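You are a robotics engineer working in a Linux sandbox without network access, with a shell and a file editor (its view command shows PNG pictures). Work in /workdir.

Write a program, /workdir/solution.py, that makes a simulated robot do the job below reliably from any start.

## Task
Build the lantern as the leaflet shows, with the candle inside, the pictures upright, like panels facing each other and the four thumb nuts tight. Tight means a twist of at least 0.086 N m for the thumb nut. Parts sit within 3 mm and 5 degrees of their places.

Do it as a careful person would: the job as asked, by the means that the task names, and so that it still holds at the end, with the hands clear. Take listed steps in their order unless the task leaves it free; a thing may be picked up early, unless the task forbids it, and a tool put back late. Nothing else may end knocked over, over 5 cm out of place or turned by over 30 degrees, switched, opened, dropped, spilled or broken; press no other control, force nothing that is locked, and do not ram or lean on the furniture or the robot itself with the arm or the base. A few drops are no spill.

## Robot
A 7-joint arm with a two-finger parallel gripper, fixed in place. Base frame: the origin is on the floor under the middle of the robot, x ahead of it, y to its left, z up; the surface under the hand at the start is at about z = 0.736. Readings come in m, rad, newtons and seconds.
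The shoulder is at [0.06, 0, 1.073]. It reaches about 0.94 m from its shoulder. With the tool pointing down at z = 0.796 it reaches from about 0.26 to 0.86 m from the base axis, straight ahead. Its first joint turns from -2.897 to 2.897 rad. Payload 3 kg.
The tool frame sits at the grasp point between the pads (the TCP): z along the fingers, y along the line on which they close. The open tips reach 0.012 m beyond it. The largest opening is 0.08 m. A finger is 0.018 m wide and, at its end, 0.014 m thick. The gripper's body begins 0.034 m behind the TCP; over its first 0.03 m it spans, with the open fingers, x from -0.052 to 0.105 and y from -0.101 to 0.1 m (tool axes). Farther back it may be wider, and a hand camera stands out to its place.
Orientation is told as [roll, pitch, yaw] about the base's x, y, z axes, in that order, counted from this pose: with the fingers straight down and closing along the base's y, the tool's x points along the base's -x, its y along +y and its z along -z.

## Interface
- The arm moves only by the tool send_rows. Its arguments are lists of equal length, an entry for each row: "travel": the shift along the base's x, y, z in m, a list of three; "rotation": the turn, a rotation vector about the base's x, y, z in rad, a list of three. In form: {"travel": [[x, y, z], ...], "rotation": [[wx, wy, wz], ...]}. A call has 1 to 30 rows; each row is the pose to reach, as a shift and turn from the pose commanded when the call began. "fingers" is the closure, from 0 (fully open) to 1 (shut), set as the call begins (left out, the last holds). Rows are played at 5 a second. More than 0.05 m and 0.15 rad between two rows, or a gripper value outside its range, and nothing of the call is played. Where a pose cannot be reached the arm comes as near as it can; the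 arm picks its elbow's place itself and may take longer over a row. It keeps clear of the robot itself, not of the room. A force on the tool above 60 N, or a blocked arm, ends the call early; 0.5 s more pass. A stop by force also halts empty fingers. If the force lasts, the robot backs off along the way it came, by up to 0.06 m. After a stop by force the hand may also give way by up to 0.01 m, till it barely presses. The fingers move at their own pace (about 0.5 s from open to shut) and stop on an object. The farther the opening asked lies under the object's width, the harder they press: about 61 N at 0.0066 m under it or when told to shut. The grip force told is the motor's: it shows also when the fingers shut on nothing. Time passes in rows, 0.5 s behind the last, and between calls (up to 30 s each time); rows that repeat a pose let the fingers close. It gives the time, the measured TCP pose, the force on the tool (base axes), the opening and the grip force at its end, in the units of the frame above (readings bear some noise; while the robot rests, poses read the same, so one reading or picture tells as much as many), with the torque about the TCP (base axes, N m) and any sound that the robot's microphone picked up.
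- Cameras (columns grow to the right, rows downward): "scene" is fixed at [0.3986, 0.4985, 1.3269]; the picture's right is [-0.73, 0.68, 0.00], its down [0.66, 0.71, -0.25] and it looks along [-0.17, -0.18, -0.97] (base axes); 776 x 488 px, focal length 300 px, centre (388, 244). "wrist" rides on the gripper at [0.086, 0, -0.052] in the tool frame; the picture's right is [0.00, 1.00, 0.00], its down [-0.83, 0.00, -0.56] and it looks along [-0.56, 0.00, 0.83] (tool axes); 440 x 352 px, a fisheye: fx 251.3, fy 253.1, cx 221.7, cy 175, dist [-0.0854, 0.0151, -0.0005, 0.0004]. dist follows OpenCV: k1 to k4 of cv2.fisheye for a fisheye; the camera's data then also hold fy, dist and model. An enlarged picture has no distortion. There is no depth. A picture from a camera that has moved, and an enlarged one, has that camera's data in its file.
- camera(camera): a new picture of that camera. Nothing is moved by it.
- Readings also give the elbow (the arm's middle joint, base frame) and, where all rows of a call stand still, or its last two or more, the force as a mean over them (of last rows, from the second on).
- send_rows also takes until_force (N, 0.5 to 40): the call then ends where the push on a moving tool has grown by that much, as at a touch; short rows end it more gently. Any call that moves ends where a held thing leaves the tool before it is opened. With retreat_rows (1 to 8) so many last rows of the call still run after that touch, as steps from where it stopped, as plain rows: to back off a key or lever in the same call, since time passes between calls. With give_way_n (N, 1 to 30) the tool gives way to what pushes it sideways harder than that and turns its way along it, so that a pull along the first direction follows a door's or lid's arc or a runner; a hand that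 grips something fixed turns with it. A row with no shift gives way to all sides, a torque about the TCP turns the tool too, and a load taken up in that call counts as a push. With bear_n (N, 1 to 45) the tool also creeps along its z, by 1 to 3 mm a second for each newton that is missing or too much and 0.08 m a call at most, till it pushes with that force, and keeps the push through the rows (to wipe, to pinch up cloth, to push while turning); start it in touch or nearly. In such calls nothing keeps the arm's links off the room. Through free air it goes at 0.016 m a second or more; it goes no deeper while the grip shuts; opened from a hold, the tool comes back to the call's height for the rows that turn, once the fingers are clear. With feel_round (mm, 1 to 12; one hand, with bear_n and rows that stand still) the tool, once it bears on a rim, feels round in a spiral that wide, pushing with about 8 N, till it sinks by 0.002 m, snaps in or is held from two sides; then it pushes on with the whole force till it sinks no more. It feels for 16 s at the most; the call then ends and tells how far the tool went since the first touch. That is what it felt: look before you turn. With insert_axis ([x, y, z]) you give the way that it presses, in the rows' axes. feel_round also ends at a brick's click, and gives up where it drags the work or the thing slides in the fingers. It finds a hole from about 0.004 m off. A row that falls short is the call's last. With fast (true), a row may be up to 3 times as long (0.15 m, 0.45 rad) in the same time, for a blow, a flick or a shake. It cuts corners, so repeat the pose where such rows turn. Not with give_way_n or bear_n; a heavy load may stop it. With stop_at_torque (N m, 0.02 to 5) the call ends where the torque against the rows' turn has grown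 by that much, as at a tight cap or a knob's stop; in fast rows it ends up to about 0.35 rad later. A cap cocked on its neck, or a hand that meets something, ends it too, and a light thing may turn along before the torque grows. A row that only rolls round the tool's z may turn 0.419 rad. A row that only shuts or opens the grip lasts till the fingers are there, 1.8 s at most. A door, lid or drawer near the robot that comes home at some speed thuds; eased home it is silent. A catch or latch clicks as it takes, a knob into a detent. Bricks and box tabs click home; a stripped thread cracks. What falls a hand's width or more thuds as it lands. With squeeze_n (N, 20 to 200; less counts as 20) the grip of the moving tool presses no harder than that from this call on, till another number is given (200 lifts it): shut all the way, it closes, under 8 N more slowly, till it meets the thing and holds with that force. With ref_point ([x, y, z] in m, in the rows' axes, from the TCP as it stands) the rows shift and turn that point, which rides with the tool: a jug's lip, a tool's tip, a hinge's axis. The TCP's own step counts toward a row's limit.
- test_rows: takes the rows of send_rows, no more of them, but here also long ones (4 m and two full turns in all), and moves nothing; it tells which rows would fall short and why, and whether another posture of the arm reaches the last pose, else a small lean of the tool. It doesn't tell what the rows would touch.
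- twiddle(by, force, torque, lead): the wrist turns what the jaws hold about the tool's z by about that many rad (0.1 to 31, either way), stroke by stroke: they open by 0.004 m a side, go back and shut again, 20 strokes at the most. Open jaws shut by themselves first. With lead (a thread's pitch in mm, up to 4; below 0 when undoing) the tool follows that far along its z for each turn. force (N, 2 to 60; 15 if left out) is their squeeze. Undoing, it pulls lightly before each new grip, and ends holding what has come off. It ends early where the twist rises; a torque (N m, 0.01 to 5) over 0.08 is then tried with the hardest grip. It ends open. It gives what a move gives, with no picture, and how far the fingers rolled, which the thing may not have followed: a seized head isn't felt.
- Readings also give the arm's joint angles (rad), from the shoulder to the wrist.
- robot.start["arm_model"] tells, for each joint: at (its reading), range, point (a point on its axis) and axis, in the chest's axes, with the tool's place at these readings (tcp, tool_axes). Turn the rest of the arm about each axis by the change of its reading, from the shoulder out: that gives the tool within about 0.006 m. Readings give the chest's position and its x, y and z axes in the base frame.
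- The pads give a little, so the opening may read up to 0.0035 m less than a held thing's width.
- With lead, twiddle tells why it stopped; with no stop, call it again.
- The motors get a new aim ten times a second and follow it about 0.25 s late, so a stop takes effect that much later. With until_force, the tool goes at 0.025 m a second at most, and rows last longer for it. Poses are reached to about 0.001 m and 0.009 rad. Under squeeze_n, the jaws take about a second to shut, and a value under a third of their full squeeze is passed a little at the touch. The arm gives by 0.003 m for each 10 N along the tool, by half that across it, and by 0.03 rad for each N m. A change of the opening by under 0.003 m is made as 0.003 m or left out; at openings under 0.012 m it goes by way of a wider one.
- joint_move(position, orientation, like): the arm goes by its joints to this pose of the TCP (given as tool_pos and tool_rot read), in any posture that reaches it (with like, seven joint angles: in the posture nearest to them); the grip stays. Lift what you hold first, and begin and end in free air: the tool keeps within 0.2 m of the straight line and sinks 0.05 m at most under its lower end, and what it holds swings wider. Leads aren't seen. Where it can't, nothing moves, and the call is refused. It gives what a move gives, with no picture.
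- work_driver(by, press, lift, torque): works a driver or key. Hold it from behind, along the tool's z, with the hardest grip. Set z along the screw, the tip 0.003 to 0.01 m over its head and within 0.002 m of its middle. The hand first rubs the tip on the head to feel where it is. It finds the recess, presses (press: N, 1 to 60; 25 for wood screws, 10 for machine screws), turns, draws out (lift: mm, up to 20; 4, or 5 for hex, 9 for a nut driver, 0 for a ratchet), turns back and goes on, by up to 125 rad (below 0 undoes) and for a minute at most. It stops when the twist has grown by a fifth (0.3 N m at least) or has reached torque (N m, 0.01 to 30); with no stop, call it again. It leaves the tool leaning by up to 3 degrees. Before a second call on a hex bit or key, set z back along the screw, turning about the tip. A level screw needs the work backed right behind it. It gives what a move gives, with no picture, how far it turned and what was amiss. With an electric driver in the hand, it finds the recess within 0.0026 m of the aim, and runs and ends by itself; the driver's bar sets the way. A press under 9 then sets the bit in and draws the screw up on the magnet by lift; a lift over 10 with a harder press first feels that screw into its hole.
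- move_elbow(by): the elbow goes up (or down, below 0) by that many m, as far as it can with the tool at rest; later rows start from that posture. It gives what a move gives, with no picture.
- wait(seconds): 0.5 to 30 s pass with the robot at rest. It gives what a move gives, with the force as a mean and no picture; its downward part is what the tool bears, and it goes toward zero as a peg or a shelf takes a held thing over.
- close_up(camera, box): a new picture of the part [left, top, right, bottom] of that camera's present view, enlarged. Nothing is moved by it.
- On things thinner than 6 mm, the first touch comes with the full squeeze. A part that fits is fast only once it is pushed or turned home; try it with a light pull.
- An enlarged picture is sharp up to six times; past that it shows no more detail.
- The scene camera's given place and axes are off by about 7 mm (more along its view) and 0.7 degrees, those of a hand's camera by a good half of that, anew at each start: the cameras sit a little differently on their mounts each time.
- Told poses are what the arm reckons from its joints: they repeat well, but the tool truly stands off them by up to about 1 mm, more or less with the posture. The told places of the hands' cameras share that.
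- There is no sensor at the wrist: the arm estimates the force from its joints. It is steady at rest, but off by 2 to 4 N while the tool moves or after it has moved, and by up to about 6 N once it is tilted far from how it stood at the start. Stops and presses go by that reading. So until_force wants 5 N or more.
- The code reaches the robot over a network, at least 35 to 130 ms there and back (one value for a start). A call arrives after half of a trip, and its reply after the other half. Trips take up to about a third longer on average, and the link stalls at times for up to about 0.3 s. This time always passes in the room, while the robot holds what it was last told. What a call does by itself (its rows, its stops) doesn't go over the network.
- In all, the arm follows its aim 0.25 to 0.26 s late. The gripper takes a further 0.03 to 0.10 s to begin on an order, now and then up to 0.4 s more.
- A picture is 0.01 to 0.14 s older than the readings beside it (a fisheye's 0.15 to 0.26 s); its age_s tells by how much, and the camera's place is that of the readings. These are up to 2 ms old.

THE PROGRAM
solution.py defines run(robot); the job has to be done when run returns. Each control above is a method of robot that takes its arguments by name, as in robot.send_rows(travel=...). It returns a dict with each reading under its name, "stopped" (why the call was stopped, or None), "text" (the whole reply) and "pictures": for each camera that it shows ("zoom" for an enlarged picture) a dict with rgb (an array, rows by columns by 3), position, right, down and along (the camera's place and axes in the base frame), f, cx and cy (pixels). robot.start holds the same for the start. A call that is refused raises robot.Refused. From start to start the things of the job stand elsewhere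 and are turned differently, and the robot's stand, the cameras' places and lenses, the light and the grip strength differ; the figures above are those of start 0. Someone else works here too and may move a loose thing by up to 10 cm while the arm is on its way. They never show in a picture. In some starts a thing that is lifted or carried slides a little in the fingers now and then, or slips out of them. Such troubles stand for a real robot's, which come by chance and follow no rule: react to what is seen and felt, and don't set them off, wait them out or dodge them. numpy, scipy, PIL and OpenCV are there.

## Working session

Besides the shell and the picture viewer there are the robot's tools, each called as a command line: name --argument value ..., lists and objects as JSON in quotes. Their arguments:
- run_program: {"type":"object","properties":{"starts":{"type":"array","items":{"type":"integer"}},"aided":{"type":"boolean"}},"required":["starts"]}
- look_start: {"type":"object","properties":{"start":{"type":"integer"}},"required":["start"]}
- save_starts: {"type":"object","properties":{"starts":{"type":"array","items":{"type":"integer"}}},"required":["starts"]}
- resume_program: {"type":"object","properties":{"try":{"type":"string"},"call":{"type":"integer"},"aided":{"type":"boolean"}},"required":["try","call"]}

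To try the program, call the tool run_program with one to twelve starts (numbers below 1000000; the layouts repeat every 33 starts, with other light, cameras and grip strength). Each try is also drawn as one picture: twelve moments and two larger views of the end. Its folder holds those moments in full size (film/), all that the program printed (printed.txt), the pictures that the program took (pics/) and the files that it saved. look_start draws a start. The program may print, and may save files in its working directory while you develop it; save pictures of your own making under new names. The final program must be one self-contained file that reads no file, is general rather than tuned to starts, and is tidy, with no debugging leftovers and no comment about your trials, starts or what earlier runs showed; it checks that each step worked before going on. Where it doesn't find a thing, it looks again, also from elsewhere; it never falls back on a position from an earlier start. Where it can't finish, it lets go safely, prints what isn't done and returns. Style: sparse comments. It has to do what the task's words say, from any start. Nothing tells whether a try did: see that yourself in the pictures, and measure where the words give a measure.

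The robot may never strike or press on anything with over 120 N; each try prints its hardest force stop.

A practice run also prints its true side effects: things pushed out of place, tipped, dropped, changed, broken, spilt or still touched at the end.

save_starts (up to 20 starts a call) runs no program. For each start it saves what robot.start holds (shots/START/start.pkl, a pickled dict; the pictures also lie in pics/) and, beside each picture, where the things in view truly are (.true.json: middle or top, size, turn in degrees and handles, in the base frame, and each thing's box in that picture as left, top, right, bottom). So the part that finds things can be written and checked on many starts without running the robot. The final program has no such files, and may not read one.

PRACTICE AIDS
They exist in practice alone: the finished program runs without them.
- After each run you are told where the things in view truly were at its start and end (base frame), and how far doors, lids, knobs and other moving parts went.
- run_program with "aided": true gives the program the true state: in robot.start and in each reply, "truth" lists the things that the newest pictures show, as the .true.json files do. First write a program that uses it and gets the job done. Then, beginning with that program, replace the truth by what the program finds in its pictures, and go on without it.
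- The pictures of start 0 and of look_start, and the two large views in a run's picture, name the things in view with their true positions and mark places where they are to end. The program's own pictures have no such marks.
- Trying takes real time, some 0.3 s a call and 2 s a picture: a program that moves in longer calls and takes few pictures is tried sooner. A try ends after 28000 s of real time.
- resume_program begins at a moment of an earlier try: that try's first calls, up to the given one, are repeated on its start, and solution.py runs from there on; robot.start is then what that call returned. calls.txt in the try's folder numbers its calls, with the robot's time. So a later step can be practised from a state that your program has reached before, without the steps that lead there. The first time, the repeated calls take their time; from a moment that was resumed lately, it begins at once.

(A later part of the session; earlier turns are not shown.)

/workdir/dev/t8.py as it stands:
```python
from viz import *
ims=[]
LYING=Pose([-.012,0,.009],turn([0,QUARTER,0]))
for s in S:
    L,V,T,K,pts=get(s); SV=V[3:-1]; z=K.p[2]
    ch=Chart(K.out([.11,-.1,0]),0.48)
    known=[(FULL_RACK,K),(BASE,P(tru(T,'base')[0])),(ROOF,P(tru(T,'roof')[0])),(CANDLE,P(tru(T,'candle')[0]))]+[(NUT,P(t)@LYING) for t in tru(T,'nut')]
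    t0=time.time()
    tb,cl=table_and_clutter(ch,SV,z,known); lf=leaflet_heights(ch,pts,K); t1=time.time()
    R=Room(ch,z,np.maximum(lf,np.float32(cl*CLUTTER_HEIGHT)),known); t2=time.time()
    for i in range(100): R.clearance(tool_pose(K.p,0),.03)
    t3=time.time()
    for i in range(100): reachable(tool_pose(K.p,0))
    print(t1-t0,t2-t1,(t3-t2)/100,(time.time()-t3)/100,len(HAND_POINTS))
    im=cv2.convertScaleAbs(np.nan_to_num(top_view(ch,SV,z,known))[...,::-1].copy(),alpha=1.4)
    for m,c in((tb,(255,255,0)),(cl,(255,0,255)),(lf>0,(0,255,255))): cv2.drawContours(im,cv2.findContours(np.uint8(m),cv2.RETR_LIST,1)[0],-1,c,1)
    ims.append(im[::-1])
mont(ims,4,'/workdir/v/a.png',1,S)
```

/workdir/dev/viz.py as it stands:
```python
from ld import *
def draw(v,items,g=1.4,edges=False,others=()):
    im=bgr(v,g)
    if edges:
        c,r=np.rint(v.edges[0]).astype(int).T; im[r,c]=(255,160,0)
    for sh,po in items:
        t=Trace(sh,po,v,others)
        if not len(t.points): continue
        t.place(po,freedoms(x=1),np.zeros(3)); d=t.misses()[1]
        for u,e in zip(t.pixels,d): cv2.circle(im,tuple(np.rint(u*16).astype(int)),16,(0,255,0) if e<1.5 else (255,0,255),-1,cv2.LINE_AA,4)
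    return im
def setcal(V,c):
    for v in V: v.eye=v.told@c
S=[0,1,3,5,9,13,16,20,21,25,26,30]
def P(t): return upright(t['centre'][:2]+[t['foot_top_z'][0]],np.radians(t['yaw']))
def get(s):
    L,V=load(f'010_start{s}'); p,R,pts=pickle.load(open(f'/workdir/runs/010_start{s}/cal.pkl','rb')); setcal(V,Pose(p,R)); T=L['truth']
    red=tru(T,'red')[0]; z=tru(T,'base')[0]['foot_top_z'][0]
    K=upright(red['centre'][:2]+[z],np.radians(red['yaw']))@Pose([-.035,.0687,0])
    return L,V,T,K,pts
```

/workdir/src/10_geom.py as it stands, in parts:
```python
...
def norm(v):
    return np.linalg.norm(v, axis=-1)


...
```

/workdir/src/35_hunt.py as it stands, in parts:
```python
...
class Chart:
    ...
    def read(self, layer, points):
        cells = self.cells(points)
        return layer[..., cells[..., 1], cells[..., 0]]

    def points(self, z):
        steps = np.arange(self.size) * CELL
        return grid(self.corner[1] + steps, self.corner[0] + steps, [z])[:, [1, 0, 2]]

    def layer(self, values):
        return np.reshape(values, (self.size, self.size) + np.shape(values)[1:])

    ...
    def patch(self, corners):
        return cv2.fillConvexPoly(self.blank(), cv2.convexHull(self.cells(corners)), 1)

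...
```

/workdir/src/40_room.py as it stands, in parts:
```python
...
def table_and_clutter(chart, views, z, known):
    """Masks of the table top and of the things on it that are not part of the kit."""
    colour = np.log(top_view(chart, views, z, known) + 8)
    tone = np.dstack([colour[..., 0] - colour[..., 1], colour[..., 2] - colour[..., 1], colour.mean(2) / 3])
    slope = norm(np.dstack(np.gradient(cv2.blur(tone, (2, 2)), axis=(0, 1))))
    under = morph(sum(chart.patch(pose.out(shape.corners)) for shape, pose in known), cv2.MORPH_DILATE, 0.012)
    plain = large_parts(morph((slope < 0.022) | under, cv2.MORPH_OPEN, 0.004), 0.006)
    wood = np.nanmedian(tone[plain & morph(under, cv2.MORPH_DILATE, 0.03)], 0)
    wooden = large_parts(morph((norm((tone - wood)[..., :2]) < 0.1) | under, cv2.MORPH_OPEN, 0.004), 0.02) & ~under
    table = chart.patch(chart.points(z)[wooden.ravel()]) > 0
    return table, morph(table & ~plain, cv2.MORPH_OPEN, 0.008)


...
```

View /workdir/v/a.png

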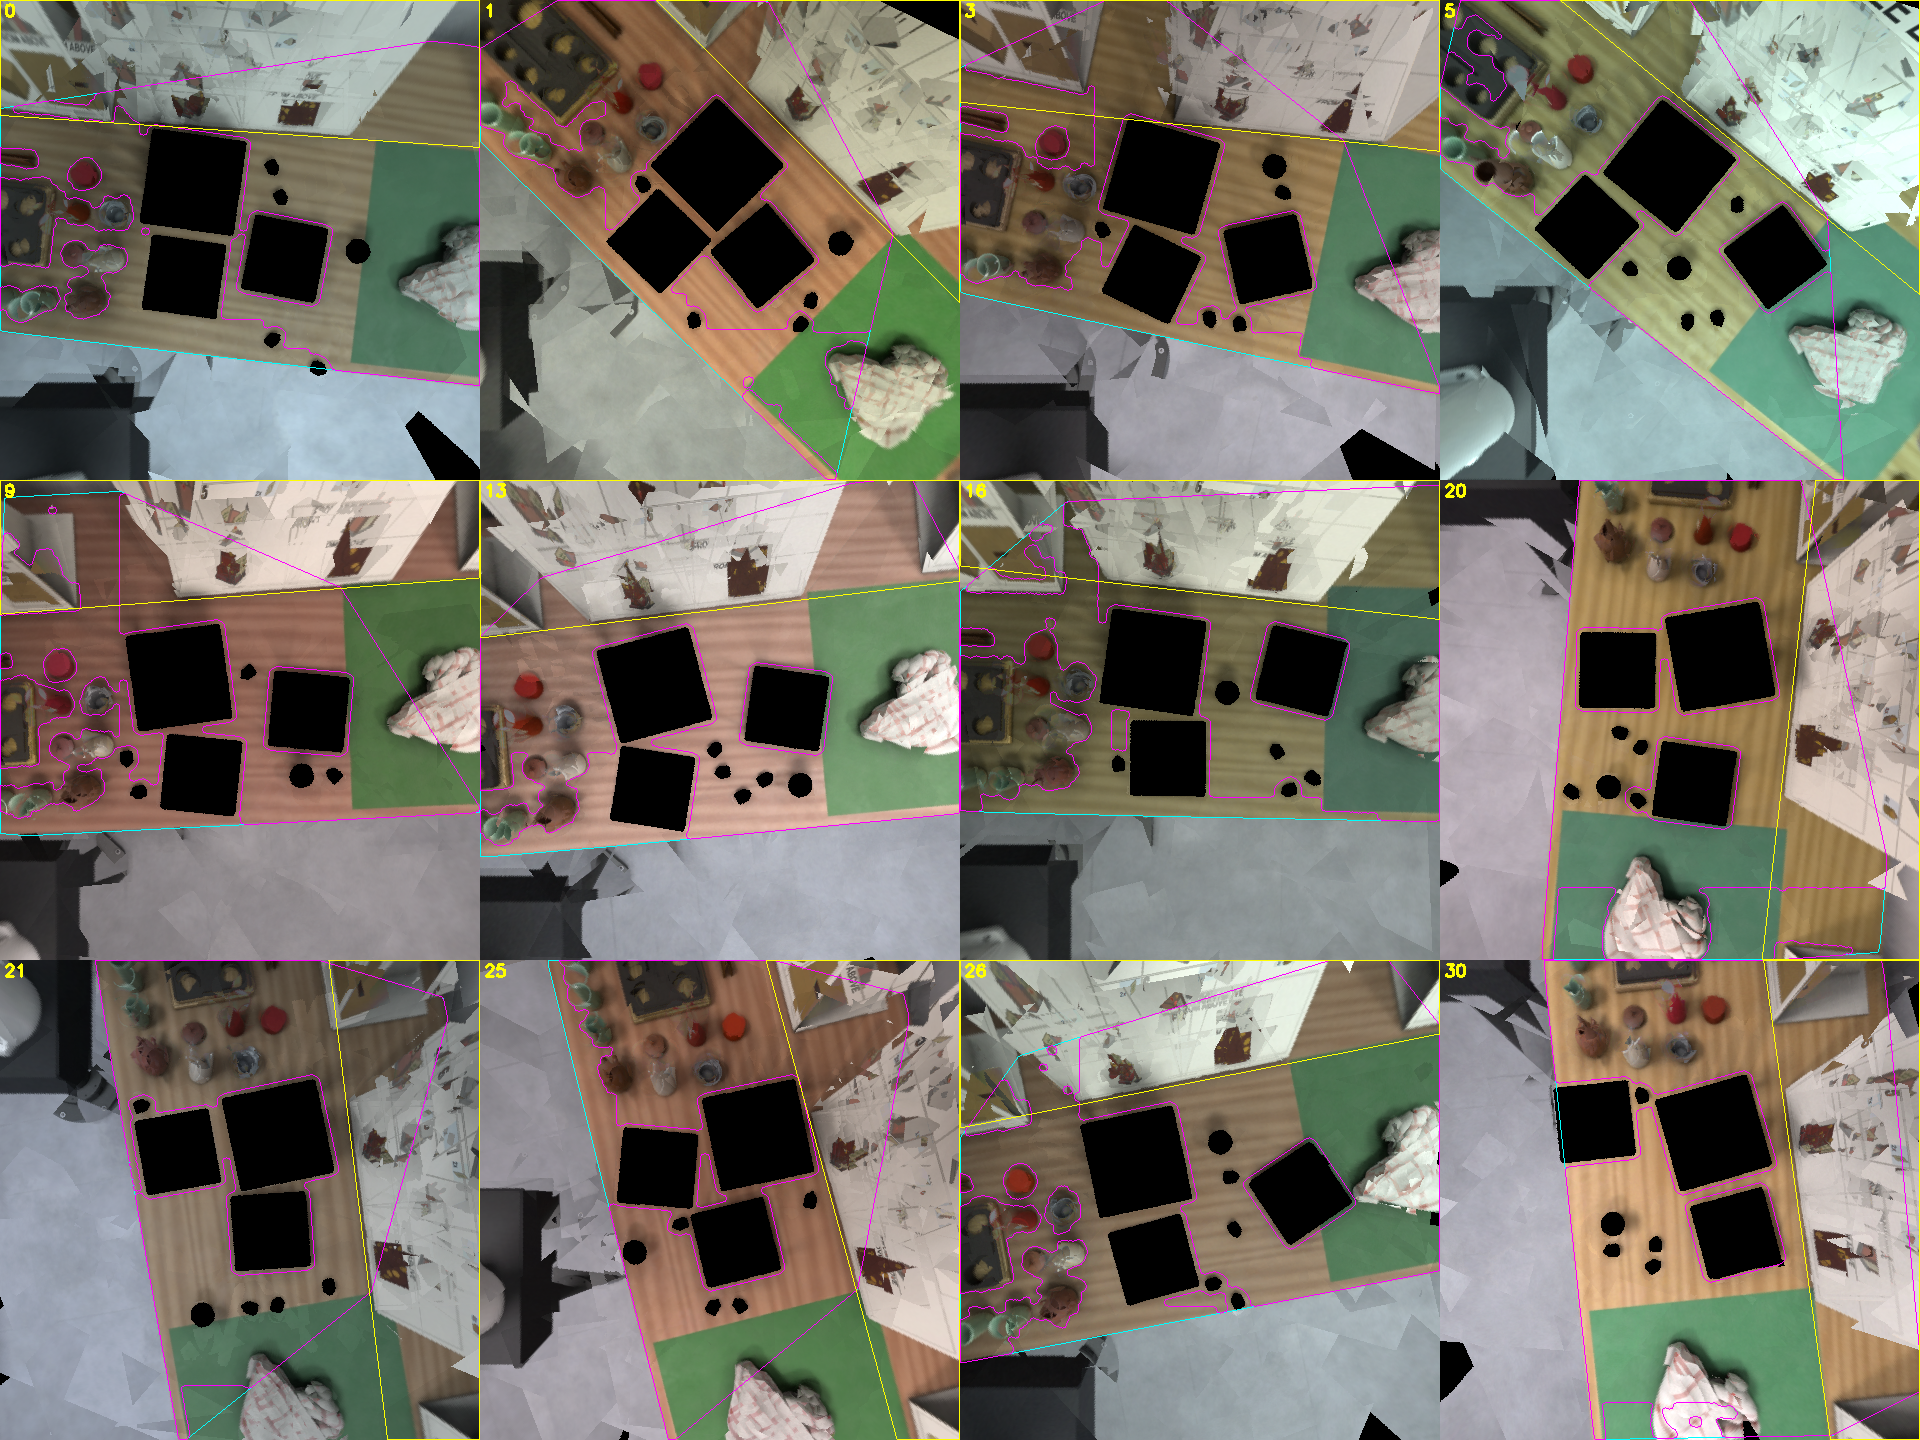

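```bash
cd /workdir && python3 - <<'EOF'
s=open('src/40_room.py').read()
s=s.replace("cv2.blur(tone, (2, 2))","cv2.GaussianBlur(tone, (3, 3), 0.7)")
s=s.replace('''    table = chart.patch(chart.points(z)[wooden.ravel()]) > 0
''','''    hull = cv2.approxPolyDP(cv2.convexHull(np.float32(chart.points(z)[wooden.ravel(), :2])), 0.003, True)[:, 0]
    sides = [(a, (b - a) @ [[0, 1], [-1, 0]]) for a, b in zip(hull, np.roll(hull, -1, 0))]
    start, inward = max(sides, key=lambda side: norm(side[1]) * (side[0] @ side[1] > 0))
    table = chart.layer((chart.points(z)[:, :2] - start) @ inward > 0)
''')
open('src/40_room.py','w').write(s)
EOF
cd dev && sed -i "s/mont(ims,4,'\/workdir\/v\/a.png',1,S)/mont(ims,4,'\/workdir\/v\/a.png',.85,S)/" t8.py && python3 t8.py | tail -1
```

```text
0.29096293449401855 0.019198894500732422 0.00015170812606811522 9.525299072265625e-05 2316
```

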